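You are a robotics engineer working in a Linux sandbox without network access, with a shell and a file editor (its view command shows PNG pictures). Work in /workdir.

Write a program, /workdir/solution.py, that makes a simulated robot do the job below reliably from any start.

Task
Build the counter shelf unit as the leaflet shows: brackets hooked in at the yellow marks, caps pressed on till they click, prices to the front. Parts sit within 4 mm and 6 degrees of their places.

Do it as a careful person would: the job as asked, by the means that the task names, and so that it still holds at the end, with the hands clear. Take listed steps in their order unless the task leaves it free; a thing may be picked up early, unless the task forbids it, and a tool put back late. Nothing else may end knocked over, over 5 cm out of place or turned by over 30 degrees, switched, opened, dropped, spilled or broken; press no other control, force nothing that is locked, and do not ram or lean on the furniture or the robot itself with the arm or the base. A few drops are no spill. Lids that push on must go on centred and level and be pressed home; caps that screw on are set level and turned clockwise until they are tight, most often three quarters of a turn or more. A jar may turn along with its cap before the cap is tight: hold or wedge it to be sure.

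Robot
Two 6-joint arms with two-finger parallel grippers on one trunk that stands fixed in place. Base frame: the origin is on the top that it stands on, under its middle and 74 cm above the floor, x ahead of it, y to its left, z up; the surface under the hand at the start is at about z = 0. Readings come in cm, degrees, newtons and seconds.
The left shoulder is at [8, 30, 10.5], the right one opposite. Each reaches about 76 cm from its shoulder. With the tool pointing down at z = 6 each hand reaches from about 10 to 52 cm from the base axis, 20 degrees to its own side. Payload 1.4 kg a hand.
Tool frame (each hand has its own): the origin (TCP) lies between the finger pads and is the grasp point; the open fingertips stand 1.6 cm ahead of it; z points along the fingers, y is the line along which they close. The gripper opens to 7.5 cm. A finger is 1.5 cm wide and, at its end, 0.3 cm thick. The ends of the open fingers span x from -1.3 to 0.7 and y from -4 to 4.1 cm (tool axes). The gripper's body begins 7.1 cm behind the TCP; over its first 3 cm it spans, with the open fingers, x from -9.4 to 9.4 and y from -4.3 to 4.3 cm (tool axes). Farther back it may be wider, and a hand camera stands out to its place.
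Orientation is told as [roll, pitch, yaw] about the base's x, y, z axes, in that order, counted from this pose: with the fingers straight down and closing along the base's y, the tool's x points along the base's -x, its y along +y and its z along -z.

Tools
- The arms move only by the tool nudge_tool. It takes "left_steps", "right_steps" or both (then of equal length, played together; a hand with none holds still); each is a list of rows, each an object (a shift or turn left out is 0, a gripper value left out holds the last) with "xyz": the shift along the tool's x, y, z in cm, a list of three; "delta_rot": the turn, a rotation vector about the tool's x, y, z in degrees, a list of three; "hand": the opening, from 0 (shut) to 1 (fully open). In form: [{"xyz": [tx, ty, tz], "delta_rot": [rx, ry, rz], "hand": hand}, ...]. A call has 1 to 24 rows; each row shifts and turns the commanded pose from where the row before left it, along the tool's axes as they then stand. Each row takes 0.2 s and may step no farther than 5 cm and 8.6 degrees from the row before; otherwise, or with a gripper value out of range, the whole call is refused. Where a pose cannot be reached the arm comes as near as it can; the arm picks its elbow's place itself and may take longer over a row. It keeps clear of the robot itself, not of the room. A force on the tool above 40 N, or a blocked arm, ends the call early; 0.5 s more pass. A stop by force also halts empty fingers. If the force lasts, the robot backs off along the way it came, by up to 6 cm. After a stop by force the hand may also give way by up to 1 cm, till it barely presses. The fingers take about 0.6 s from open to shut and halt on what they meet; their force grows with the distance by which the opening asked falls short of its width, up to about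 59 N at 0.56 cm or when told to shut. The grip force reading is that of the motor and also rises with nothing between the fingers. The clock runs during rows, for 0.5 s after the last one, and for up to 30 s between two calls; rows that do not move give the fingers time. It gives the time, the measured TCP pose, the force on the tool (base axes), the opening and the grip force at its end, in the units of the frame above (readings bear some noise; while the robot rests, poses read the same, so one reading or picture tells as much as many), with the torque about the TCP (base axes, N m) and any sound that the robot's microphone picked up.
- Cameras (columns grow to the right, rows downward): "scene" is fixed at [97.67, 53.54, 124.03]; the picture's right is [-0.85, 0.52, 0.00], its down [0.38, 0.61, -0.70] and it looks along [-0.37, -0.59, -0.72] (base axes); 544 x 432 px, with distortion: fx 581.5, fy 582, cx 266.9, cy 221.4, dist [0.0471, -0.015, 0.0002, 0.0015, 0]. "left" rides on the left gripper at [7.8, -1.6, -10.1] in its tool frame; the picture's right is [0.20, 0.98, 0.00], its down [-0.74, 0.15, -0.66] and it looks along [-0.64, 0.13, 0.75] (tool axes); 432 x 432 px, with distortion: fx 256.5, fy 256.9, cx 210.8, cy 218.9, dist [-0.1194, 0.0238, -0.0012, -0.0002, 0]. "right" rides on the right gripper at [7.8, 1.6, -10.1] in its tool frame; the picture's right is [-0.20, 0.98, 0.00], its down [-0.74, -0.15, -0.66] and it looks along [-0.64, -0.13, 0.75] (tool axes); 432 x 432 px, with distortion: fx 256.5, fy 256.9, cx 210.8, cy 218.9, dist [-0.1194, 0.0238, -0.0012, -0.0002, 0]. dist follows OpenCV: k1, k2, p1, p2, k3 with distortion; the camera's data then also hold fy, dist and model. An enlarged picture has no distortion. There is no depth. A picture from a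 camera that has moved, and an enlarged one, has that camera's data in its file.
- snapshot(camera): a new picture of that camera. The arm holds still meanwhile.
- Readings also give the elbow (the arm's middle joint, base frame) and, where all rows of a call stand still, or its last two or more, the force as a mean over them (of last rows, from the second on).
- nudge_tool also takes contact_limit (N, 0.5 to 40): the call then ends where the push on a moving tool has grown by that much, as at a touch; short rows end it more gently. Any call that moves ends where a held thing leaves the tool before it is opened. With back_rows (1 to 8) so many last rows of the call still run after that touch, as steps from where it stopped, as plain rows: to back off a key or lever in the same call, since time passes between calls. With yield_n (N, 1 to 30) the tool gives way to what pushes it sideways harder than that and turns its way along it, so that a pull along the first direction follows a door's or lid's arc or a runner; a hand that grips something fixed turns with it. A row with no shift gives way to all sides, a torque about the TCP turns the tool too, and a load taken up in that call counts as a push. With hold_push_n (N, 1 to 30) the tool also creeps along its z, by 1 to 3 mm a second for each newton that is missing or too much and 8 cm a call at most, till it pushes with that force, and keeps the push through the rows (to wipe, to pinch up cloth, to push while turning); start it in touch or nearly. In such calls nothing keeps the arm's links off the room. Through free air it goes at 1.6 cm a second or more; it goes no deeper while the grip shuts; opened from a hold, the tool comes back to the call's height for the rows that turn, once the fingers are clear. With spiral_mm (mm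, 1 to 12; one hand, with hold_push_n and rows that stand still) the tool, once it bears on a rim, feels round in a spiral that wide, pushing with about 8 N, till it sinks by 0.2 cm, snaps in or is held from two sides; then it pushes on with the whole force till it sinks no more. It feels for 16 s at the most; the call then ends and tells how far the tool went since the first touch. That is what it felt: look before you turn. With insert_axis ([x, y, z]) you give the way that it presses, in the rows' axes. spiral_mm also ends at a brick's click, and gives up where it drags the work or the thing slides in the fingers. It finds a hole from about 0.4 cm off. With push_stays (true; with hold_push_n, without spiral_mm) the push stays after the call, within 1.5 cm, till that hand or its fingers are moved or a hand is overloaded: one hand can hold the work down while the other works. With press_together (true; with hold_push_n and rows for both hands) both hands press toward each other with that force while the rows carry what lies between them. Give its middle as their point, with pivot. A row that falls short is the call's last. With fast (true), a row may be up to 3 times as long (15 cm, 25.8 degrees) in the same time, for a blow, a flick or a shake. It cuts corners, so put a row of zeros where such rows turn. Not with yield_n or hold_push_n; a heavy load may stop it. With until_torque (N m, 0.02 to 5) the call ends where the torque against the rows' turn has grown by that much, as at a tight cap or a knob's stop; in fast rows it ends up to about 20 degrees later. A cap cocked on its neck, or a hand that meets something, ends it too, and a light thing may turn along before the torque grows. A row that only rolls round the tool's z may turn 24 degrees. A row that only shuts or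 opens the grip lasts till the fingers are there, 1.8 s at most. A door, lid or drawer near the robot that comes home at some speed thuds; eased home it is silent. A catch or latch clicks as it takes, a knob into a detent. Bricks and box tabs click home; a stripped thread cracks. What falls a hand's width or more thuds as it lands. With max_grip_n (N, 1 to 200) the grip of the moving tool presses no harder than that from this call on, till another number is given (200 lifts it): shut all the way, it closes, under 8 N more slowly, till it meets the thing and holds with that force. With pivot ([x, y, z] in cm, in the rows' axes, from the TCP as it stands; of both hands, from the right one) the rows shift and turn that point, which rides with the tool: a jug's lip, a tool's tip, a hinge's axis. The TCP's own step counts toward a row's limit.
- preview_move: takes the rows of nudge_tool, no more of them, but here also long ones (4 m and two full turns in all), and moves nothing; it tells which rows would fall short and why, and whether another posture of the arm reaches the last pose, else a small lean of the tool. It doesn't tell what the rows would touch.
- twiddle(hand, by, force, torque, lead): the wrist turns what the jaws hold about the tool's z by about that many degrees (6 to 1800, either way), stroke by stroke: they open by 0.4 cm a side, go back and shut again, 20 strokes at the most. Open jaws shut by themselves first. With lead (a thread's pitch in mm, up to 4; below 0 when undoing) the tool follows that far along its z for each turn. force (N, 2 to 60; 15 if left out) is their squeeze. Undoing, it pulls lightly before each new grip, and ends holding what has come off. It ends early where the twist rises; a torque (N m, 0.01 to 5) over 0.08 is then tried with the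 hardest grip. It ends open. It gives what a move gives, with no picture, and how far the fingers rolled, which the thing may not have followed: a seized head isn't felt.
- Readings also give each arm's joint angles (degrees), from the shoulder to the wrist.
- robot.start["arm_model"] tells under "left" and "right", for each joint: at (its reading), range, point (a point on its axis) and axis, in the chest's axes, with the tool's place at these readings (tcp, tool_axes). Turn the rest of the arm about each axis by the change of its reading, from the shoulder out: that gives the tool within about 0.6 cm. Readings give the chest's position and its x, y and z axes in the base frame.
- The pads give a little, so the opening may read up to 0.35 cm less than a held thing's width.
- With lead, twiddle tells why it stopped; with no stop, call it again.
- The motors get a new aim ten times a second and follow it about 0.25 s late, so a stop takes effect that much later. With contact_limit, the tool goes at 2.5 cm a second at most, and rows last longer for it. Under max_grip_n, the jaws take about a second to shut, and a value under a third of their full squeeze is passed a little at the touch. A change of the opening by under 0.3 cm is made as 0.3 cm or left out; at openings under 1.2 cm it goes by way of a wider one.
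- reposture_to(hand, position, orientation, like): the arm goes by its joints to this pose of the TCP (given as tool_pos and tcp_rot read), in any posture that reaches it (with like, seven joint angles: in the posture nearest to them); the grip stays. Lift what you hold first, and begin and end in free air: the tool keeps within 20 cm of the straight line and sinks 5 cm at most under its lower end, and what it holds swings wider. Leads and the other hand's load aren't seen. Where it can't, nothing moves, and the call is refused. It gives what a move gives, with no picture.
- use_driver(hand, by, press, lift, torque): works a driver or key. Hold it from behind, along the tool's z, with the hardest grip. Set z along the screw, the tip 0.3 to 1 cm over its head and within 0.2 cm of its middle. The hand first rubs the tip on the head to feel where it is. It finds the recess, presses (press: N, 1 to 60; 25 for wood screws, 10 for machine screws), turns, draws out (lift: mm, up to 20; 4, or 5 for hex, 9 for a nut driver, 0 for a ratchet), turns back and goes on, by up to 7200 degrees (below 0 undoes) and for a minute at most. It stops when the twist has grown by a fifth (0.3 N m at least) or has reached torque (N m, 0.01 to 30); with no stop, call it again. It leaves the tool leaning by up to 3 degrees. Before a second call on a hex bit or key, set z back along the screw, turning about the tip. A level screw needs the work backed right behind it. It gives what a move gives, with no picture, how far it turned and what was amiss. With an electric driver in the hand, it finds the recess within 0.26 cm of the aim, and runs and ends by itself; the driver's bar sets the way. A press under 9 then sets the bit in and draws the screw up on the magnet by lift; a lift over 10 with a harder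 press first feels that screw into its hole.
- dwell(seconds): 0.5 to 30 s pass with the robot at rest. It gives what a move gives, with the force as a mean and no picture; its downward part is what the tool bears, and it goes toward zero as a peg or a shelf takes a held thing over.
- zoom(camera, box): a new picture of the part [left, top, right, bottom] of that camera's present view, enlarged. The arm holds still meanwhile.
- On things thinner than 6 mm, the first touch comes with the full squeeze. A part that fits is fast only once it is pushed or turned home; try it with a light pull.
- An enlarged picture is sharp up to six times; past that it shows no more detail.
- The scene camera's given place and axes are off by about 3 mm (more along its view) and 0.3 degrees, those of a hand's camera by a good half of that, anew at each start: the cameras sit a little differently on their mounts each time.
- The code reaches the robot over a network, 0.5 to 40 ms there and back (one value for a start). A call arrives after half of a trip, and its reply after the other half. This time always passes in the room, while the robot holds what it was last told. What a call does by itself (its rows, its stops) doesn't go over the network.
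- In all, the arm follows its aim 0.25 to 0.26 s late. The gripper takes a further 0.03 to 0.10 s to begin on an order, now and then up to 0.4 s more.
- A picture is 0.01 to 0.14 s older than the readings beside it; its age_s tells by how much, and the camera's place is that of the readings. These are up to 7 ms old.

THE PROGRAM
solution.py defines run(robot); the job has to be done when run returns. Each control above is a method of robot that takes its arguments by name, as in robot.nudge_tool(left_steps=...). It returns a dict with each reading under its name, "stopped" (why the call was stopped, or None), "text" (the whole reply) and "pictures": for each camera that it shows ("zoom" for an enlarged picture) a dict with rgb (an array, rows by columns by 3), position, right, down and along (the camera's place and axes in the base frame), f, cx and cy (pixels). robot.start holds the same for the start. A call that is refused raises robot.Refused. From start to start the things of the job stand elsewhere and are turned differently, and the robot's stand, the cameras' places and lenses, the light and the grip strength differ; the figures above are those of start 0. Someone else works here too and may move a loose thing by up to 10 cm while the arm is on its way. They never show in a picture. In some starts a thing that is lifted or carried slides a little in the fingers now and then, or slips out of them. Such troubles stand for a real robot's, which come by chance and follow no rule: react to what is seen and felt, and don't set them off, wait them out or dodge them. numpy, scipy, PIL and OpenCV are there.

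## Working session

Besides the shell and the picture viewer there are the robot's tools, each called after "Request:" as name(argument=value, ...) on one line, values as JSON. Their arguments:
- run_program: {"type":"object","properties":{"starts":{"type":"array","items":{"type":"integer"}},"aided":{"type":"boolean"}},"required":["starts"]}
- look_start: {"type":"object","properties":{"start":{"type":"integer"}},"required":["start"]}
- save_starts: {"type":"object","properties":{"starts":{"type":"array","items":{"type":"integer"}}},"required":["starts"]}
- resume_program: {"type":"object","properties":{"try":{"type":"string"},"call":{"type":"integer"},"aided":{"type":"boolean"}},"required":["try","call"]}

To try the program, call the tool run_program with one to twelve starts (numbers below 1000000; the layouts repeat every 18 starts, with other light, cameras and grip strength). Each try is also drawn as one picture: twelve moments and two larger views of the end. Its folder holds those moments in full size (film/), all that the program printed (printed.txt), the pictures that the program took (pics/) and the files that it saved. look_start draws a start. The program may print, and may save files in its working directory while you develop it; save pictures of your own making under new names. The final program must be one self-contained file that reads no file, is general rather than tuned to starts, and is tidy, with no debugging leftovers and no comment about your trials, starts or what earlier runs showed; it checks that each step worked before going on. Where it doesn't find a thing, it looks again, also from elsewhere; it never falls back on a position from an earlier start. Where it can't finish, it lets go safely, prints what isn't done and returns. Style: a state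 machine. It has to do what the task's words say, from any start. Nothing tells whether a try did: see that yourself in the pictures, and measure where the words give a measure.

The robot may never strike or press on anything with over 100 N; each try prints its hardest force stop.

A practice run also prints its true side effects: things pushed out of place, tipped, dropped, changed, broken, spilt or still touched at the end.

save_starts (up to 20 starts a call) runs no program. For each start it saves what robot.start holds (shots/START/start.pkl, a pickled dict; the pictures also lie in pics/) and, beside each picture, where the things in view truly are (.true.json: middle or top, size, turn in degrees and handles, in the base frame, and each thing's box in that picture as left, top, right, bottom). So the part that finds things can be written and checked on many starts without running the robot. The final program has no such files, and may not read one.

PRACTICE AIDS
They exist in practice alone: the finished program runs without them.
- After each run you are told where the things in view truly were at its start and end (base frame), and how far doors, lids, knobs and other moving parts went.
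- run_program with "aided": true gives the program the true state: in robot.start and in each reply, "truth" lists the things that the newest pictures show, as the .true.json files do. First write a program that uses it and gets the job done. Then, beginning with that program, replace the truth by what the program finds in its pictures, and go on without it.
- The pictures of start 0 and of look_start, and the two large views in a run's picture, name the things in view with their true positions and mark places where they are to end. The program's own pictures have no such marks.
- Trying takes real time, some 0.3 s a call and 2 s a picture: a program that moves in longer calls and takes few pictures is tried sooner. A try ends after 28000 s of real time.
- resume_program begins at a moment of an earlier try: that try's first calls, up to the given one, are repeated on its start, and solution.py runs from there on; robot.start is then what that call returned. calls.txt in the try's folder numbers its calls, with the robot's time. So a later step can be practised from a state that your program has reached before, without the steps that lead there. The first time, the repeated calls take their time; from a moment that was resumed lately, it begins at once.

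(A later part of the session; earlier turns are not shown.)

Request:
run_program(starts=[3], aided=true)

```text
start 3: the program ran to its end; ended at 0 s after 10 calls; force stops 0; side effects: none; picture: runs/003_start3/film.png
truly, at the start (base frame, cm): shelf unit base middle [22.8, -41.5, 2.6], turned 90.0 degrees; slotted upright middle [33.5, -6.8, 13.9], turned 90.0 degrees; slotted upright middle [23.5, -6.8, 13.9], turned 90.0 degrees; back panel middle [31.5, -23.9, 3.9], turned 180.0 degrees; back panel middle [31.5, -20.6, 3.9], turned 180.0 degrees; back panel middle [31.5, -17.3, 3.9], turned 180.0 degrees; shelf bracket middle [40.9, -53.2, 3.5], turned 90.0 degrees; shelf bracket middle [40.9, -49.0, 3.5], turned 90.0 degrees; small shelf middle [31.5, -76.7, 2.3], turned 180.0 degrees; price rail middle [31.5, -14.0, 1.7], turned -180.0 degrees; shelf bracket middle [40.9, -44.8, 3.5], turned 90.0 degrees; shelf bracket middle [40.9, -40.6, 3.5], turned 90.0 degrees; small shelf middle [31.5, -64.3, 2.3], turned -180.0 degrees; price rail middle [31.5, -10.8, 1.7], turned -180.0 degrees; post cap middle [34.8, -35.4, 1.3], turned -147.0 degrees; post cap middle [40.7, -29.4, 1.3], turned 137.0 degrees
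truly, at the end (base frame, cm): shelf unit base middle [22.8, -41.5, 2.6], turned 90.0 degrees; slotted upright middle [33.5, -6.8, 13.9], turned 90.0 degrees; slotted upright middle [23.5, -6.8, 13.9], turned 90.0 degrees; back panel middle [31.5, -23.9, 3.9], turned 180.0 degrees; back panel middle [31.5, -20.6, 3.9], turned 180.0 degrees; back panel middle [31.5, -17.3, 3.9], turned 180.0 degrees; shelf bracket middle [40.9, -53.2, 3.5], turned 90.0 degrees; shelf bracket middle [40.9, -49.0, 3.5], turned 90.0 degrees; small shelf middle [31.5, -76.7, 2.3], turned 180.0 degrees; price rail middle [31.5, -14.0, 1.7], turned -180.0 degrees; shelf bracket middle [40.9, -44.8, 3.5], turned 90.0 degrees; shelf bracket middle [40.9, -40.6, 3.5], turned 90.0 degrees; small shelf middle [31.5, -64.3, 2.3], turned -180.0 degrees; price rail middle [31.5, -10.8, 1.7], turned -180.0 degrees; post cap middle [34.8, -35.4, 1.3], turned -147.0 degrees; post cap middle [40.7, -29.4, 1.3], turned 137.0 degrees
), 'f': 2986.1, 'cx': 1609.7, 'cy': 189.7, 'age_s': 0.07, 'rgb': (435, 544, 3)}
4.37 times; it has an f, cx and cy of its own {'position': array([  66.74, -101.47,   99.38]), 'right': array([0.7969, 0.6042, 0.    ]), 'down': array([ 0.4877, -0.6433, -0.5902]), 'along': array([-0.3566,  0.4703, -0.8073]), 'f': 2145.0, 'cx': 932.0, 'cy': 397.7, 'age_s': 0.1, 'rgb': (435, 544, 3)}
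5.47 times; it has an f, cx and cy of its own {'position': array([  66.74, -101.47,   99.38]), 'right': array([0.7969, 0.6042, 0.    ]), 'down': array([ 0.4877, -0.6433, -0.5902]), 'along': array([-0.3566,  0.4703, -0.8073]), 'f': 2688.4, 'cx': 1448.7, 'cy': -154.6, 'age_s': 0.063, 'rgb': (435, 544, 3)}
5.01 times; it has an f, cx and cy of its own {'position': array([  66.74, -101.47,   99.38]), 'right': array([0.7969, 0.6042, 0.    ]), 'down': array([ 0.4877, -0.6433, -0.5902]), 'along': array([-0.3566,  0.4703, -0.8073]), 'f': 2461.5, 'cx': 1225.3, 'cy': -334.0, 'age_s': 0.093, 'rgb': (435, 544, 3)}
4.36 times; it has an f, cx and cy of its own {'position': array([  66.74, -101.47,   99.38]), 'right': array([0.7969, 0.6042, 0.    ]), 'down': array([ 0.4877, -0.6433, -0.5902]), 'along': array([-0.3566,  0.4703, -0.8073]), 'f': 2143.3, 'cx': 801.9, 'cy': 136.5, 'age_s': 0.056, 'rgb': (435, 544, 3)}
3.63 times; it has an f, cx and cy of its own {'position': array([  66.74, -101.47,   99.38]), 'right': array([0.7969, 0.6042, 0.    ]), 'down': array([ 0.4877, -0.6433, -0.5902]), 'along': array([-0.3566,  0.4703, -0.8073]), 'f': 1784.4, 'cx': 269.8, 'cy': 258.8, 'age_s': 0.086, 'rgb': (435, 544, 3)}
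4.36 times; it has an f, cx and cy of its own {'position': array([  66.74, -101.47,   99.38]), 'right': array([0.7969, 0.6042, 0.    ]), 'down': array([ 0.4877, -0.6433, -0.5902]), 'along': array([-0.3566,  0.4703, -0.8073]), 'f': 2143.3, 'cx': -2.2, 'cy': 49.7, 'age_s': 0.05, 'rgb': (435, 544, 3)}
2.66 times; it has an f, cx and cy of its own {'position': array([  66.74, -101.47,   99.38]), 'right': array([0.7969, 0.6042, 0.    ]), 'down': array([ 0.4877, -0.6433, -0.5902]), 'along': array([-0.3566,  0.4703, -0.8073]), 'f': 1305.7, 'cx': 356.5, 'cy': -36.3, 'age_s': 0.07, 'rgb': (435, 544, 3)}
4.37 times; it has an f, cx and cy of its own {'position': array([  66.74, -101.47,   99.38]), 'right': array([0.7969, 0.6042, 0.    ]), 'down': array([ 0.4877, -0.6433, -0.5902]), 'along': array([-0.3566,  0.4703, -0.8073]), 'f': 2145.0, 'cx': -67.4, 'cy': 528.0, 'age_s': 0.1, 'rgb': (435, 544, 3)}
```

```bash
cd /workdir; ls -R runs/003_start3; head -c 1500 runs/003_start3/printed.txt; cat runs/003_start3/calls.txt; cat > mont.py <<'E'
import sys
from PIL import Image, ImageDraw
def mont(files,out,cols=3,scale=1.0):
    ims=[Image.open(f).convert('RGB') for f in files]
    w=int(max(i.width for i in ims)*scale);h=int(max(i.height for i in ims)*scale)
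    rows=(len(ims)+cols-1)//cols
    W=Image.new('RGB',(w*cols,h*rows))
    d=ImageDraw.Draw(W)
    for k,i in enumerate(ims):
        if scale!=1: i=i.resize((int(i.width*scale),int(i.height*scale)),Image.LANCZOS)
        W.paste(i,(w*(k%cols),h*(k//cols)))
        d.text((w*(k%cols)+3,h*(k//cols)+3),files[k].split('/')[-1][:-4],fill=(255,0,0))
    W.save(out)
if __name__=='__main__':
    mont(sys.argv[4:],sys.argv[1],int(sys.argv[2]),float(sys.argv[3]))
E
python3 mont.py tmp/a.png 3 1 $(ls runs/003_start3/pics/*zoom*.png | head -6); python3 mont.py tmp/b.png 2 1.5 $(ls runs/003_start3/pics/*zoom*.png | tail -4)
```

```text
runs/003_start3:
calls.txt
film
film.png
pics
printed.txt
solution.py

runs/003_start3/film:
00_0s.png
01_0s.png
02_0s.png
03_0s.png
04_0s.png
05_0s.png
06_0s.png
07_0s.png
08_0s.png
09_0s.png
10_0s.png
11_0s.png

runs/003_start3/pics:
000_left.json
000_left.png
000_right.json
000_right.png
000_scene.json
000_scene.png
001_zoom.json
001_zoom.png
002_zoom.json
002_zoom.png
003_zoom.json
003_zoom.png
004_zoom.json
004_zoom.png
005_zoom.json
005_zoom.png
006_zoom.json
006_zoom.png
007_zoom.json
007_zoom.png
008_zoom.json
008_zoom.png
009_zoom.json
009_zoom.png
010_zoom.json
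010_zoom.png
['Refused', '_answer', '_n', 'start']
1.68 times; it has an f, cx and cy of its own {'position': array([  66.74, -101.47,   99.38]), 'right': array([0.7969, 0.6042, 0.    ]), 'down': array([ 0.4877, -0.6433, -0.5902]), 'along': array([-0.3566,  0.4703, -0.8073]), 'f': 826.6, 'cx': 462.7, 'cy': 169.9, 'age_s': 0.04, 'rgb': (435, 544, 3)}
6.08 times; it has an f, cx and cy of its own {'position': array([  66.74, -101.47,   99.38]), 'right': array([0.7969, 0.6042, 0.    ]), 'down': array([ 0.4877, -0.6433, -0.5902]), 'along': array([-0.3566,  0.4703, -0.8073]), 'f': 2986.1, 'cx': 1609.7, 'cy': 189.7, 'age_s': 0.07, 'rgb': (435, 544, 3)}
4.37 times; it has an f, cx and cy of its own {'position': array([  66.74, -101.47,   99.38]), 'right': array([0.7969, 0.6042, 0.    ]), 'down': array([ 0.4877, -0.6433, -0.5902]), 'along': array([-0.3566,  0.4703, -0.8073]), 'f': 2145.0, 'cx': 932.0, 'cy': 397.7, 'age_s': 0.1, 'rgb': (435, 544, 3)}
5.47 times; it has an f, cx and cy of its own {'position': array([  66.74, -101.47,   99.38]), 'right': array([0.7969, 0.6042, 0.    ]), 'down': array([ 0.4877, -0.6433, -0.5902]), 'along': array([-0.3566,  0.4703, -0.8073]), 'f': 2688.4, 'cx': 1448.7, 'cy': -154.6, 'age_s': 0.063, 'rgb': (435, 544, 3)}
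5.01 times; it has an f, cx and cy of its own {'position': array([  66.74, -101.47,   99.38]), 'right': array([0.7969, 0.6042, 0.    ]), 'down': array([ 0.4877, -0.6433, -0.5902]), 'along': array([-0.3566,  0.4703, -0.8073]), 'f': 2461.5, 'cx': 1225.3,1 0.1 s zoom
2 0.1 s zoom
3 0.1 s zoom
4 0.1 s zoom
5 0.2 s zoom
6 0.2 s zoom
7 0.2 s zoom
8 0.3 s zoom
9 0.3 s zoom
10 0.3 s zoom
```

View /workdir/tmp/a.png

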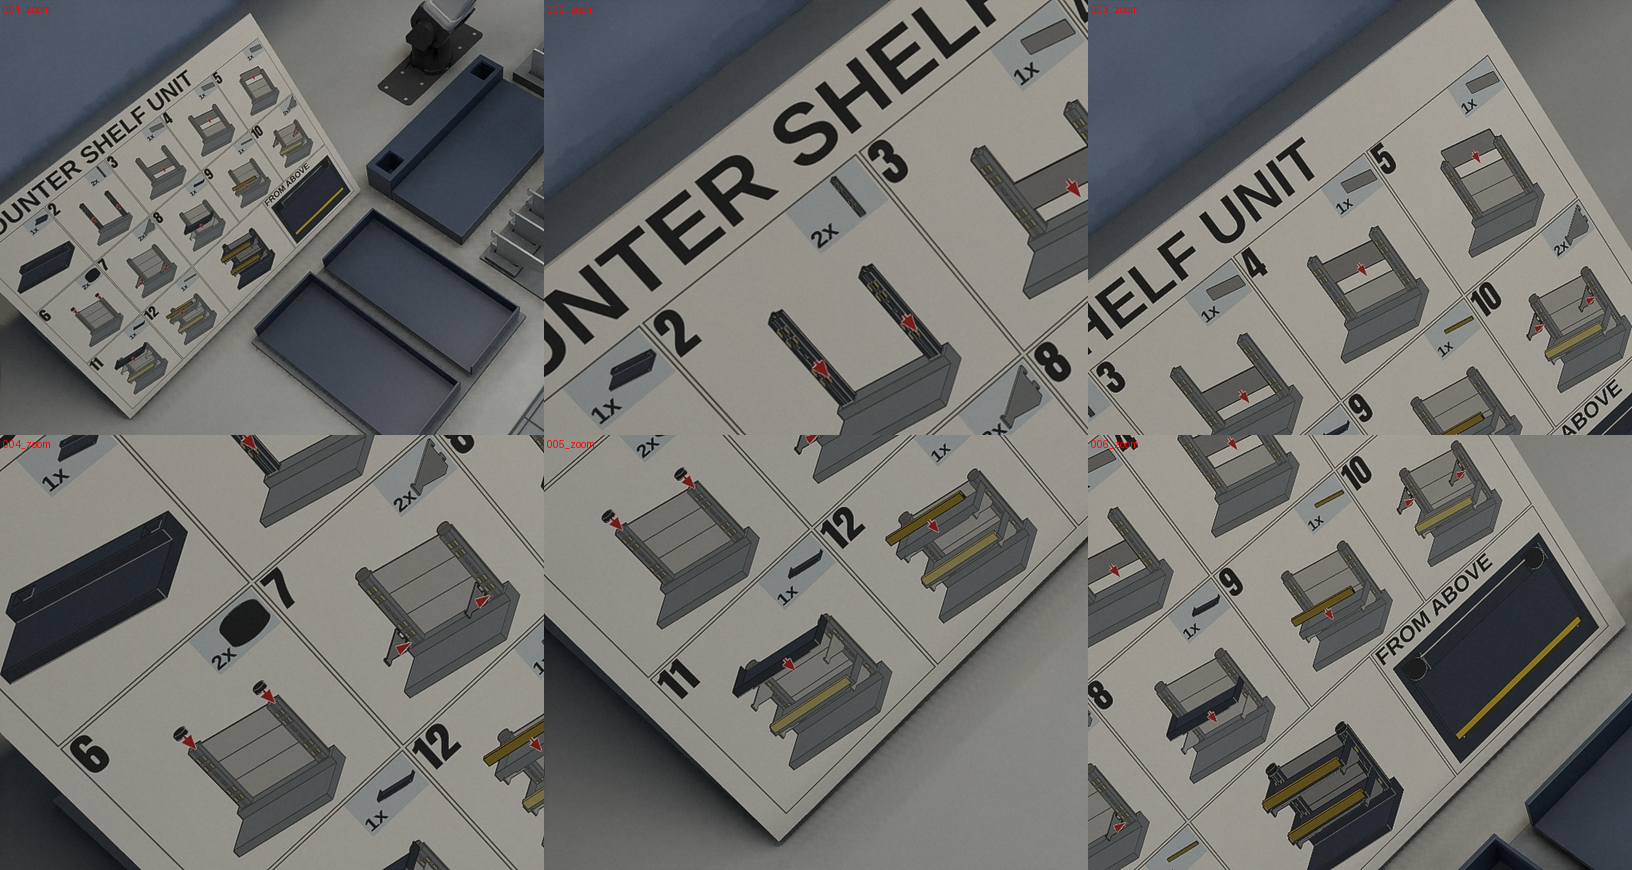

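View /workdir/tmp/b.png

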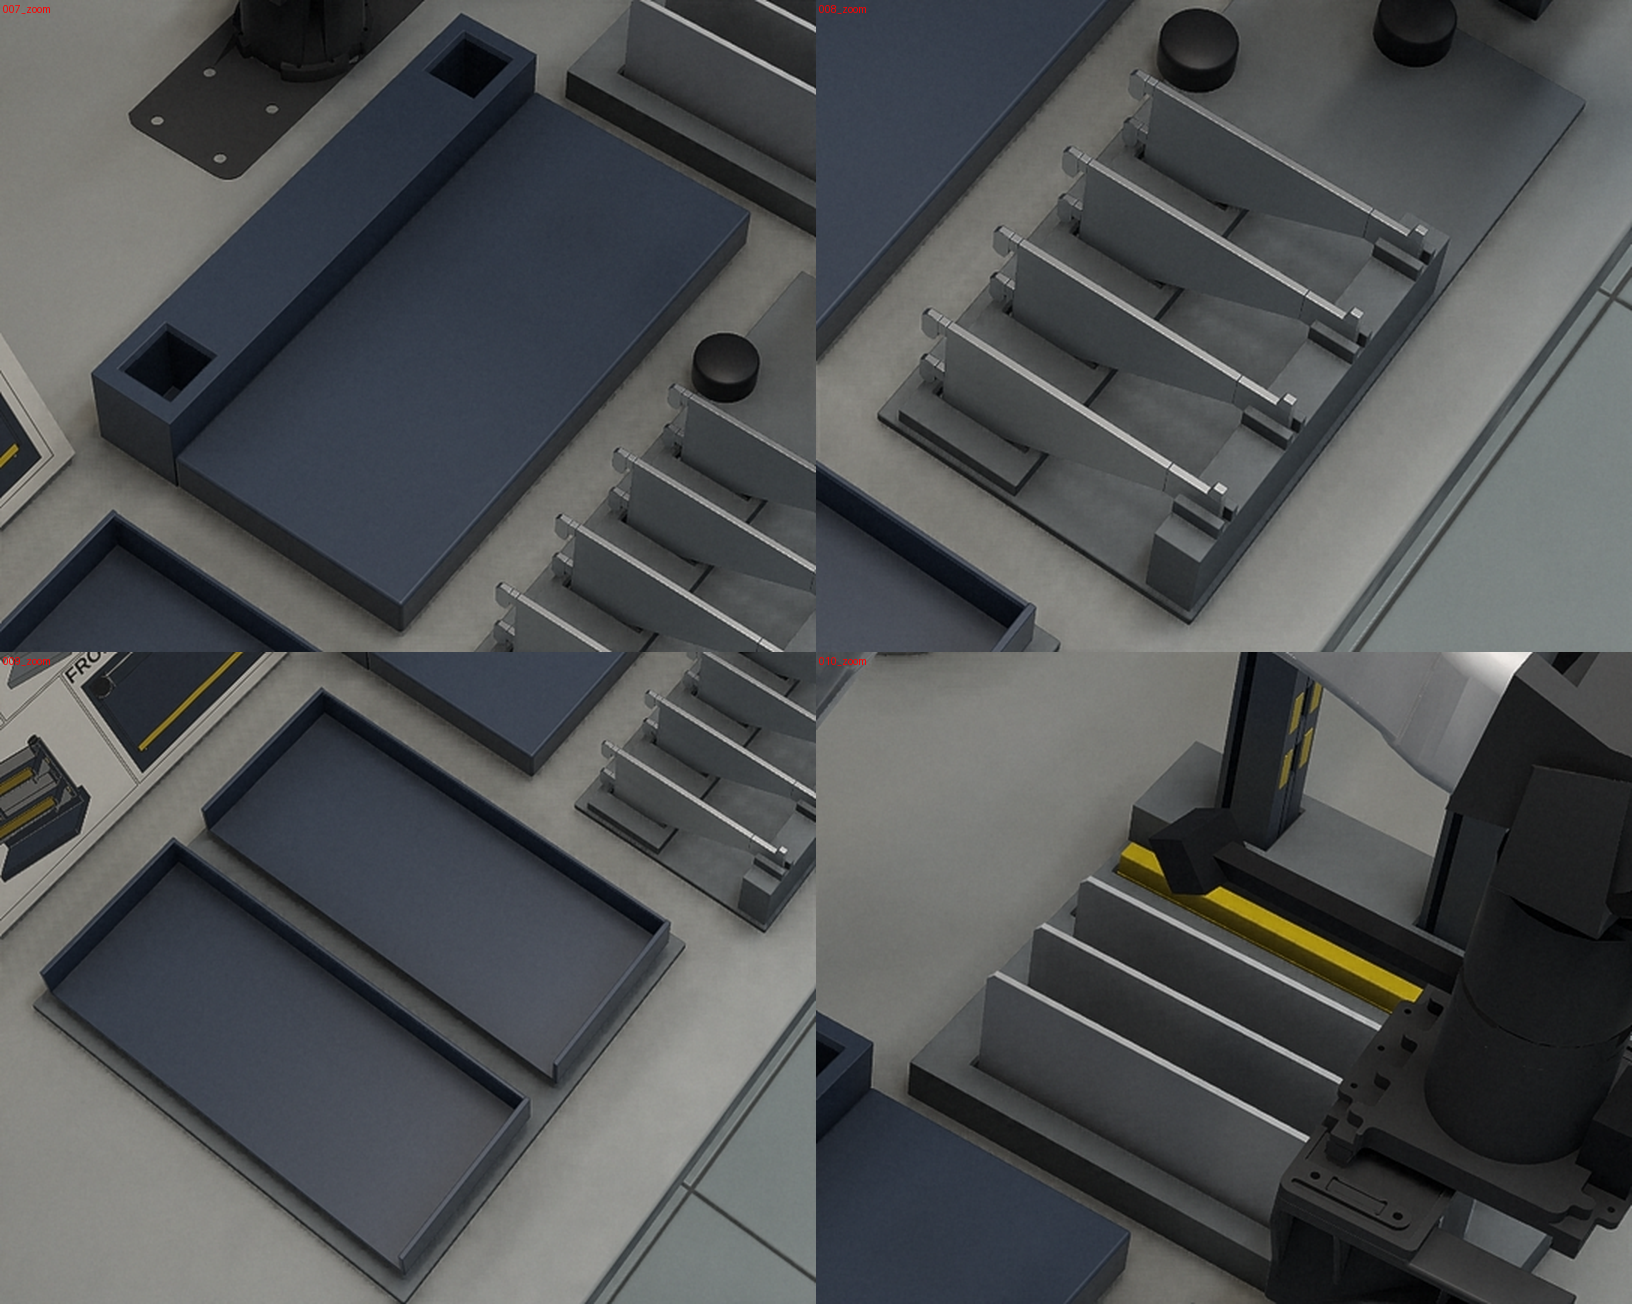

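```bash
cd /workdir; mkdir -p dev; cat > dev/kin0.py <<'E'
import numpy as np, pickle
from scipy.spatial.transform import Rotation as Rot
for s in [0,1,5]:
  d=pickle.load(open(f'/workdir/shots/{s}/start.pkl','rb'))
  for h in ['left','right']:
    m=d['arm_model'][h]
    P=np.array(m['point']);A=np.array(m['axis']);at=np.array(m['at'])
    tgt=np.array([0,0,0,0,0,90,0.])
    T=np.eye(4);out=[]
    for i in range(7):
        if i==2: continue
        out.append(((T[:3,:3]@P[i]+T[:3,3]).round(2),(T[:3,:3]@A[i]).round(3)))
        R=Rot.from_rotvec(A[i]/np.linalg.norm(A[i])*np.radians(tgt[i]-at[i])).as_matrix()
        M=np.eye(4);M[:3,:3]=R;M[:3,3]=P[i]-R@P[i];T=T@M
    print(s,h)
    for o in out: print('  ',*o)
    print((T[:3,:3]@m['tcp']+T[:3,3]).round(2),(T[:3,:3]@np.array(m['tool_axes']).T).round(3).T.tolist())
E
python3 dev/kin0.py | head -34
```

```text
0 left
   [ 6.   30.   -4.09] [ 0.  0. -1.]
   [ 8. 30.  0.] [0. 1. 0.]
   [ 7.99 30.   26.41] [ 0.  1. -0.]
   [ 1.99 30.   50.91] [ 0.  1. -0.]
   [-1.96 30.   58.31] [-1. -0. -0.]
   [ 1.99 30.   61.84] [ 0. -0. -1.]
[ 6.39 30.   74.95] [[1.0, 0.0, 0.0], [-0.0, 1.0, 0.0], [-0.0, 0.0, 1.0]]
0 right
   [  6.   -30.    -4.09] [0. 0. 1.]
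   [  8. -30.   0.] [0. 1. 0.]
   [  8.  -30.   26.4] [0. 1. 0.]
   [  1.99 -30.    50.9 ] [0. 1. 0.]
   [ -1.95 -30.    58.3 ] [ 1. -0.  0.]
   [  2.   -30.    61.83] [-0.  0.  1.]
[  6.4  -30.    74.93] [[1.0, -0.0, 0.0], [0.0, 1.0, -0.0], [-0.0, 0.0, 1.0]]
1 left
   [ 6.   30.   -4.09] [ 0.  0. -1.]
   [ 8. 30. -0.] [0. 1. 0.]
   [ 8.   29.99 26.41] [ 0.  1. -0.]
   [ 2.   29.99 50.91] [ 0.  1. -0.]
   [-1.94 29.99 58.3 ] [-1.  0.  0.]
   [ 2.01 30.   61.84] [-0. -0. -1.]
[ 6.4  30.   74.93] [[1.0, 0.0, 0.0], [-0.0, 1.0, -0.0], [0.0, 0.0, 1.0]]
1 right
   [  6.   -30.    -4.09] [0. 0. 1.]
   [  8. -30.   0.] [-0.  1.  0.]
   [  8.  -30.   26.4] [-0.  1.  0.]
   [  2.   -29.99  50.9 ] [-0.  1.  0.]
   [ -1.95 -30.01  58.3 ] [ 1.  0. -0.]
   [  2.   -30.    61.83] [-0. -0.  1.]
[  6.4  -30.    74.93] [[1.0, 0.0, -0.0], [-0.0, 1.0, -0.0], [-0.0, -0.0, 1.0]]
5 left
   [ 6.   30.   -4.09] [ 0.  0. -1.]
```

```bash
cd /workdir; cat > dev/kin.py <<'E'
import numpy as np
from scipy.spatial.transform import Rotation as Rot
def Rx(a): a=np.radians(a);c,s=np.cos(a),np.sin(a);return np.array([[1,0,0],[0,c,-s],[0,s,c]])
def Ry(a): a=np.radians(a);c,s=np.cos(a),np.sin(a);return np.array([[c,0,s],[0,1,0],[-s,0,c]])
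def Rz(a): a=np.radians(a);c,s=np.cos(a),np.sin(a);return np.array([[c,-s,0],[s,c,0],[0,0,1]])
DOWN=np.diag([-1.,1,-1])
def pose(p=(0,0,0),R=None):
    T=np.eye(4);T[:3,3]=p
    if R is not None:T[:3,:3]=R
    return T
def inv(T):
    return pose(-T[:3,:3].T@T[:3,3],T[:3,:3].T)
def rv(R): return Rot.from_matrix(R).as_rotvec(degrees=True)
def rot(v): return Rot.from_rotvec(np.array(v,float),degrees=True).as_matrix()
def rpy2R(r): return Rz(r[2])@Ry(r[1])@Rx(r[0])@DOWN
def R2rpy(R): return Rot.from_matrix(R@DOWN).as_euler('xyz',degrees=True)
SIDE={'right':-1,'left':1}
LO=np.array([-148,-88,2,-88,-88,-118.]);HI=np.array([148,118,175,88,88,118.])
def q_of(r,h):
    j=r[h+'_joint angles'];s=-SIDE[h]
    return np.array([s*j[0],j[1],j[3],j[4],s*(j[5]-90),s*j[6]])
def j_of(q,h):
    s=-SIDE[h];return [float(v) for v in [s*q[0],q[1],0,q[2],q[3],s*q[4]+90,s*q[5]]]
def frames(q,h):
    F=[pose((6,30*SIDE[h],10.5),Rz(q[0]))]
    F.append(F[-1]@pose((2,0,0),Ry(q[1])))
    F.append(F[-1]@pose((0,0,26.4),Ry(q[2])))
    F.append(F[-1]@pose((-6,0,24.5),Ry(q[3])))
    F.append(F[-1]@pose((0,0,7.4),Rx(q[4])))
    F.append(F[-1]@pose((0,0,0),Rz(q[5])))
    F.append(F[-1]@pose((4.4,0,16.63)))
    return F
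def fk(q,h): return frames(q,h)[-1]
L1=26.4;L2=np.hypot(6,24.5);KINK=np.degrees(np.arctan2(6,24.5))
def ik(T,h,back=False):
    W=T[:3,3]-T[:3,:3]@(4.4,0,16.63)-(6,30*SIDE[h],10.5)
    q1=np.degrees(np.arctan2(W[1],W[0]));r=np.hypot(W[0],W[1])
    if back: q1=(q1+360)%360-180;r=-r
    R=Rz(-q1)@T[:3,:3]
    q5=np.degrees(np.arcsin(np.clip(-R[1,2],-1,1)));ph=np.degrees(np.arctan2(R[0,2],R[2,2]));q6=np.degrees(np.arctan2(R[1,0],R[1,1]))
    ph=(ph+45)%360-45
    a=r-2-7.4*np.sin(np.radians(ph));b=W[2]-7.4*np.cos(np.radians(ph))
    c=(a*a+b*b-L1**2-L2**2)/(2*L1*L2)
    if abs(c)>1: return None
    e=np.arccos(c)
    q2=np.degrees(np.arctan2(a,b)-np.arctan2(L2*np.sin(e),L1+L2*np.cos(e)))
    q3=np.degrees(e)+KINK
    return np.array([q1,q2,q3,ph-q2-q3,q5,q6])
def margin(q):
    if q is None: return -999
    return min((q-LO).min(),(HI-q).min())
def tool(r,h): return pose(r[h+'_tool_pos'],rpy2R(r[h+'_tcp_rot']))
def orth(M):
    u,_,v=np.linalg.svd(M);return u@v
CAM={'right':pose((7.8,1.6,-10.1),orth(np.array([[-0.2035,0.979,0],[-0.7386,-0.1535,-0.6564],[-0.6427,-0.1336,0.7544]]).T)),
     'left':pose((7.8,-1.6,-10.1),orth(np.array([[0.2035,0.979,0],[-0.7386,0.1535,-0.6564],[-0.6427,0.1336,0.7544]]).T))}
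def campose(p): return pose(p['position'],orth(np.array([p['right'],p['down'],p['along']]).T))
E
cat > dev/t.py <<'E'
from kin import *
import pickle
np.set_printoptions(precision=4,suppress=True)
for h in ['left','right']:
  C=[]
  for s in range(18):
    d=pickle.load(open(f'/workdir/shots/{s}/start.pkl','rb'))
    T=tool(d,h);q=q_of(d,h)
    if s<3: print(fk(q,h)[:3,3]-T[:3,3],rv(fk(q,h)[:3,:3].T@T[:3,:3]),ik(T,h)-q)
    C.append(inv(T)@campose(d['pictures'][h]))
    if h=='right':print([ (k,p['f'],p['fy'],p['cx'],p['cy'],p['dist'][0]) for k,p in d['pictures'].items()])
  print(np.mean(C,0),np.std(C,0))
E
cd dev; python3 t.py
```

```text
[-0.0102 -0.0123  0.0051] [ 0.0086 -0.0061  0.0001] [ 0.0223  0.0179 -0.0154 -0.0085  0.0082  0.0223]
[-0.0073 -0.0231  0.0091] [ 0.0112 -0.0041  0.0001] [ 0.0393  0.0123  0.0023 -0.0186  0.0106  0.0394]
[ 0.0092 -0.0238  0.0423] [ 0.0105  0.0948 -0.0007] [0.0404 0.0696 0.0136 0.0118 0.0107 0.0404]
[[  0.2027  -0.7385  -0.643    7.7743]
 [  0.9792   0.1529   0.1331  -1.6071]
 [ -0.      -0.6567   0.7542 -10.0523]
 [  0.       0.       0.       1.    ]] [[0.0008 0.0007 0.0008 0.0716]
 [0.0002 0.0006 0.001  0.0677]
 [0.0009 0.0008 0.0007 0.0229]
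 [0.     0.     0.     0.    ]]
[0.0228 0.0056 0.0497] [-0.0199  0.0959  0.0003] [-0.017   0.0327  0.0854 -0.0222 -0.0203 -0.0173]
[('scene', 581.5, 582.0, 266.9, 221.4, np.float64(0.0471)), ('right', 256.5, 256.9, 210.8, 218.9, np.float64(-0.1194)), ('left', 256.5, 256.9, 210.8, 218.9, np.float64(-0.1194))]
[0.0475 0.0272 0.0345] [-0.0126  0.0948  0.0007] [-0.0455 -0.0275  0.1373 -0.0147 -0.0126 -0.0457]
[('scene', 581.5, 582.0, 266.9, 221.4, np.float64(0.0471)), ('right', 256.5, 256.9, 210.8, 218.9, np.float64(-0.1194)), ('left', 256.5, 256.9, 210.8, 218.9, np.float64(-0.1194))]
[0.0034 0.0144 0.0536] [-0.0208 -0.0048 -0.0003] [-0.0302 -0.0225  0.1541 -0.1364 -0.0198 -0.0305]
[('scene', 581.5, 582.0, 266.9, 221.4, np.float64(0.0471)), ('right', 256.5, 256.9, 210.8, 218.9, np.float64(-0.1194)), ('left', 256.5, 256.9, 210.8, 218.9, np.float64(-0.1194))]
[('scene', 491.4, 491.8, 266.9, 221.4, np.float64(0.0471)), ('right', 256.5, 256.9, 210.8, 218.9, np.float64(-0.1194)), ('left', 256.5, 256.9, 210.8, 218.9, np.float64(-0.1194))]
[('scene', 581.5, 582.0, 266.9, 221.4, np.float64(0.0471)), ('right', 256.5, 256.9, 210.8, 218.9, np.float64(-0.1194)), ('left', 256.5, 256.9, 210.8, 218.9, np.float64(-0.1194))]
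[('scene', 581.5, 582.0, 266.9, 221.4, np.float64(0.0471)), ('right', 256.5, 256.9, 210.8, 218.9, np.float64(-0.1194)), ('left', 256.5, 256.9, 210.8, 218.9, np.float64(-0.1194))]
[('scene', 498.5, 498.9, 266.9, 221.4, np.float64(0.0471)), ('right', 256.5, 256.9, 210.8, 218.9, np.float64(-0.1194)), ('left', 256.5, 256.9, 210.8, 218.9, np.float64(-0.1194))]
[('scene', 581.5, 582.0, 266.9, 221.4, np.float64(0.0471)), ('right', 256.5, 256.9, 210.8, 218.9, np.float64(-0.1194)), ('left', 256.5, 256.9, 210.8, 218.9, np.float64(-0.1194))]
[('scene', 581.5, 582.0, 266.9, 221.4, np.float64(0.0471)), ('right', 256.5, 256.9, 210.8, 218.9, np.float64(-0.1194)), ('left', 256.5, 256.9, 210.8, 218.9, np.float64(-0.1194))]
[('scene', 563.5, 564.0, 266.9, 221.4, np.float64(0.0471)), ('right', 256.5, 256.9, 210.8, 218.9, np.float64(-0.1194)), ('left', 256.5, 256.9, 210.8, 218.9, np.float64(-0.1194))]
[('scene', 581.5, 582.0, 266.9, 221.4, np.float64(0.0471)), ('right', 256.5, 256.9, 210.8, 218.9, np.float64(-0.1194)), ('left', 256.5, 256.9, 210.8, 218.9, np.float64(-0.1194))]
[('scene', 581.5, 582.0, 266.9, 221.4, np.float64(0.0471)), ('right', 256.5, 256.9, 210.8, 218.9, np.float64(-0.1194)), ('left', 256.5, 256.9, 210.8, 218.9, np.float64(-0.1194))]
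[('scene', 581.5, 582.0, 266.9, 221.4, np.float64(0.0471)), ('right', 256.5, 256.9, 210.8, 218.9, np.float64(-0.1194)), ('left', 256.5, 256.9, 210.8, 218.9, np.float64(-0.1194))]
[('scene', 581.5, 582.0, 266.9, 221.4, np.float64(0.0471)), ('right', 256.5, 256.9, 210.8, 218.9, np.float64(-0.1194)), ('left', 256.5, 256.9, 210.8, 218.9, np.float64(-0.1194))]
[('scene', 581.5, 582.0, 266.9, 221.4, np.float64(0.0471)), ('right', 256.5, 256.9, 210.8, 218.9, np.float64(-0.1194)), ('left', 256.5, 256.9, 210.8, 218.9, np.float64(-0.1194))]
[('scene', 581.5, 582.0, 266.9, 221.4, np.float64(0.0471)), ('right', 256.5, 256.9, 210.8, 218.9, np.float64(-0.1194)), ('left', 256.5, 256.9, 210.8, 218.9, np.float64(-0.1194))]
[('scene', 581.5, 582.0, 266.9, 221.4, np.float64(0.0471)), ('right', 256.5, 256.9, 210.8, 218.9, np.float64(-0.1194)), ('left', 256.5, 256.9, 210.8, 218.9, np.float64(-0.1194))]
[('scene', 581.5, 582.0, 266.9, 221.4, np.float64(0.0471)), ('right', 256.5, 256.9, 210.8, 218.9, np.float64(-0.1194)), ('left', 256.5, 256.9, 210.8, 218.9, np.float64(-0.1194))]
[[ -0.2031  -0.7384  -0.643    7.7725]
 [  0.9792  -0.1532  -0.1333   1.6214]
 [ -0.0001  -0.6567   0.7542 -10.1382]
 [  0.       0.       0.       1.    ]] [[0.0007 0.0006 0.0007 0.0725]
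 [0.0002 0.0008 0.0012 0.0751]
 [0.0012 0.0007 0.0006 0.0122]
 [0.     0.     0.     0.    ]]
```

```bash
cd /workdir; sed -i 's/^CAM=.*/CAM={"right":pose((7.77,1.61,-10.1),orth(np.array([[-0.2029,0.9792,0],[-0.7385,-0.153,-0.6567],[-0.643,-0.1332,0.7542]]).T)),/; s/^     .left.:pose.*/     "left":pose((7.77,-1.61,-10.1),orth(np.array([[0.2029,0.9792,0],[-0.7385,0.153,-0.6567],[-0.643,0.1332,0.7542]]).T))}/' dev/kin.py
cat > solution.py <<'E'
import sys,os,time
print(os.getcwd(),os.listdir('.'))
sys.path.insert(0,'/workdir/dev')
from kin import *
def run(robot):
    def show(tag,r): print(tag,r['time_s'],r['right_tool_pos'],r['right_tcp_rot'],r['right_contact_force'],r['right_ft_torque'],r['right_joint angles'],r['stopped'],list(r['pictures']),round(time.time()-t0,1))
    t0=time.time()
    show('start',robot.start)
    r=robot.nudge_tool(right_steps=[{'xyz':[0,0,0]}]);show('zero',r);print(r['text'],r.keys())
    r=robot.nudge_tool(right_steps=[{'xyz':[0,0,0]}]);show('zero',r)
    r=robot.nudge_tool(right_steps=[{'xyz':[0,0,-3]}]);show('up3',r)
    for ax in range(3):
      for sg in (1,-1):
        for k in range(5):
            v=[0,0,0];v[ax]=0.2*sg
            r=robot.nudge_tool(right_steps=[{'xyz':v}]);show(v,r)
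    r=robot.nudge_tool(right_steps=[{'xyz':[0,2,0]}]*5);show('y10',r)
    r=robot.nudge_tool(right_steps=[{'xyz':[0,-2,0]}]*5);show('y-10',r)
    r=robot.dwell(seconds=2);show('dwell',r);print(r['text'])
    r=robot.preview_move(right_steps=[{'xyz':[0,0,-3]}]*5);print(r)
    r=robot.snapshot(camera='right');print(r['text'],r.keys(),time.time()-t0)
    r=robot.zoom(camera='right',box=[100,100,300,300]);print(r['text'],r.keys(),r['pictures']['zoom']['rgb'].shape,time.time()-t0)
    r=robot.zoom(camera='right',box=[100,100,300,150]);print(r['text'],r.keys(),r['pictures']['zoom']['rgb'].shape,time.time()-t0)
    r=robot.zoom(camera='right',box=[0,0,432,432]);print(r['text'],r.keys(),r['pictures']['zoom']['rgb'].shape,time.time()-t0)
    r=robot.reposture_to(hand='right',position=[40,-30,25],orientation=[0,-30,0]);show('rep',r);print(r['text'])
E
```

```text
(no output)
```

Request:
run_program(starts=[2])

```text
start 2: the program ran to its end; ended at 31 s after 42 calls; force stops 0; side effects: none; picture: runs/004_start2/film.png
truly, at the start (base frame, cm): shelf unit base middle [27.8, -26.5, 2.6], turned 90.0 degrees; slotted upright middle [38.5, 8.2, 13.9], turned 90.0 degrees; slotted upright middle [28.5, 8.2, 13.9], turned 90.0 degrees; back panel middle [36.5, -8.9, 3.9], turned 180.0 degrees; back panel middle [36.5, -5.6, 3.9], turned 180.0 degrees; back panel middle [36.5, -2.3, 3.9], turned 180.0 degrees; shelf bracket middle [45.9, -38.2, 3.5], turned 90.0 degrees; shelf bracket middle [45.9, -34.0, 3.5], turned 90.0 degrees; small shelf middle [35.7, -61.7, 2.3], turned -180.0 degrees; price rail middle [36.5, 1.0, 1.7], turned -180.0 degrees; shelf bracket middle [45.9, -29.8, 3.5], turned 90.0 degrees; shelf bracket middle [45.9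, -25.6, 3.5], turned 90.0 degrees; small shelf middle [35.7, -49.3, 2.3], turned -180.0 degrees; price rail middle [36.5, 4.2, 1.7], turned -180.0 degrees; post cap middle [47.9, -20.0, 1.3], turned 90.0 degrees; post cap middle [43.9, -15.5, 1.3], turned 90.0 degrees
truly, at the end (base frame, cm): shelf unit base middle [27.8, -26.5, 2.6], turned 90.0 degrees; slotted upright middle [38.5, 8.2, 13.9], turned 90.0 degrees; slotted upright middle [28.5, 8.2, 13.9], turned 90.0 degrees; back panel middle [36.5, -8.9, 3.9], turned 180.0 degrees; back panel middle [36.5, -5.6, 3.9], turned 180.0 degrees; back panel middle [36.5, -2.3, 3.9], turned 180.0 degrees; shelf bracket middle [45.9, -38.2, 3.5], turned 90.0 degrees; shelf bracket middle [45.9, -34.0, 3.5], turned 90.0 degrees; small shelf middle [35.7, -61.7, 2.3], turned -180.0 degrees; price rail middle [36.5, 1.0, 1.7], turned -180.0 degrees; shelf bracket middle [45.9, -29.8, 3.5], turned 90.0 degrees; shelf bracket middle [45.9, -25.6, 3.5], turned 90.0 degrees; small shelf middle [35.7, -49.3, 2.3], turned -180.0 degrees; price rail middle [36.5, 4.2, 1.7], turned -180.0 degrees; post cap middle [47.9, -20.0, 1.3], turned 90.0 degrees; post cap middle [43.9, -15.5, 1.3], turned 90.0 degrees
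_grasp_force: 0.1
left_joint angles: [0.6, 25.3, 0.0, 76.5, 79.2, 89.5, 0.6]
left_elbow: [19.3, 29.89, 34.41]
right_tool_pos: [39.75, -32.51, 13.81]
right_tcp_rot: [0.5, 1.9, -0.3]
right_contact_force: [0.7, -0.3, 0.9]
right_mean force: [1.06, 0.04, 0.26]
right_ft_torque: [-0.01, 0.03, 0.0]
right_opening: 7.5
right_grasp_force: 0.0
right_joint angles: [-3.9, 27.2, 0.0, 68.1, 86.6, 89.6, -3.6]
right_elbow: [20.0, -30.99, 34.0]
chest position: [-0.01, 0.01, 10.51]
chest axes: [[1.0, 0.0, 0.0], [0.0, 1.0, 0.0], [0.0, 0.0, 1.0]]
{'stopped': None, 'text': 'right hand would fall short: row 1, 2, 3, 4, 5 (row 1: joint 4 at its end (1 is at the shoulder); short by 2.5 cm and 0.0 degrees; no clear posture reaches the last pose from here; it does with the tool turned by [0.0, -30.0, 0.0] degrees about the base axes)', 'right hand would fall short': 'row 1, 2, 3, 4, 5 (row 1: joint 4 at its end (1 is at the shoulder); short by 2.5 cm and 0.0 degrees; no clear posture reaches the last pose from here; it does with the tool turned by [0.0, -30.0, 0.0] degrees about the base axes)', 'pictures': {}}
taken dict_keys(['stopped', 'text', 'taken', 'pictures']) 24.098215341567993
2.07 times; it has an f, cx and cy of its own dict_keys(['stopped', 'text', '2.07 times; it has an f, cx and cy of its own', 'pictures']) (432, 432, 3) 24.517035961151123
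2.07 times; it has an f, cx and cy of its own dict_keys(['stopped', 'text', '2.07 times; it has an f, cx and cy of its own', 'pictures']) (432, 432, 3) 24.921090364456177
0.86 times; it has an f, cx and cy of its own dict_keys(['stopped', 'text', '0.86 times; it has an f, cx and cy of its own', 'pictures']) (432, 432, 3) 25.366798400878906
rep 31.4 [39.81, -30.1, 25.76] [0.3, -31.0, -0.1] [-0.9, -0.7, 0.4] [0.0, -0.01, 0.0] [-0.4, 2.0, 0.0, 74.0, 73.0, 89.6, -0.3] None [] 26.2
time_s: 31.4
left_tool_pos: [39.65, 29.45, 11.24]
left_tcp_rot: [-0.5, 1.1, -0.1]
left_contact_force: [1.1, -0.2, -0.7]
left_ft_torque: [0.0, -0.02, 0.0]
left_opening: 7.5
left_grasp_force: 0.0
left_joint angles: [0.6, 25.3, 0.0, 76.5, 79.2, 89.5, 0.6]
left_elbow: [19.3, 29.89, 34.41]
right_tool_pos: [39.81, -30.1, 25.76]
right_tcp_rot: [0.3, -31.0, -0.1]
right_contact_force: [-0.9, -0.7, 0.4]
right_ft_torque: [0.0, -0.01, 0.0]
right_opening: 7.5
right_grasp_force: 0.0
right_joint angles: [-0.4, 2.0, 0.0, 74.0, 73.0, 89.6, -0.3]
right_elbow: [8.91, -30.0, 36.9]
chest position: [-0.01, 0.01, 10.51]
chest axes: [[1.0, 0.0, 0.0], [0.0, 1.0, 0.0], [0.0, 0.0, 1.0]]
```

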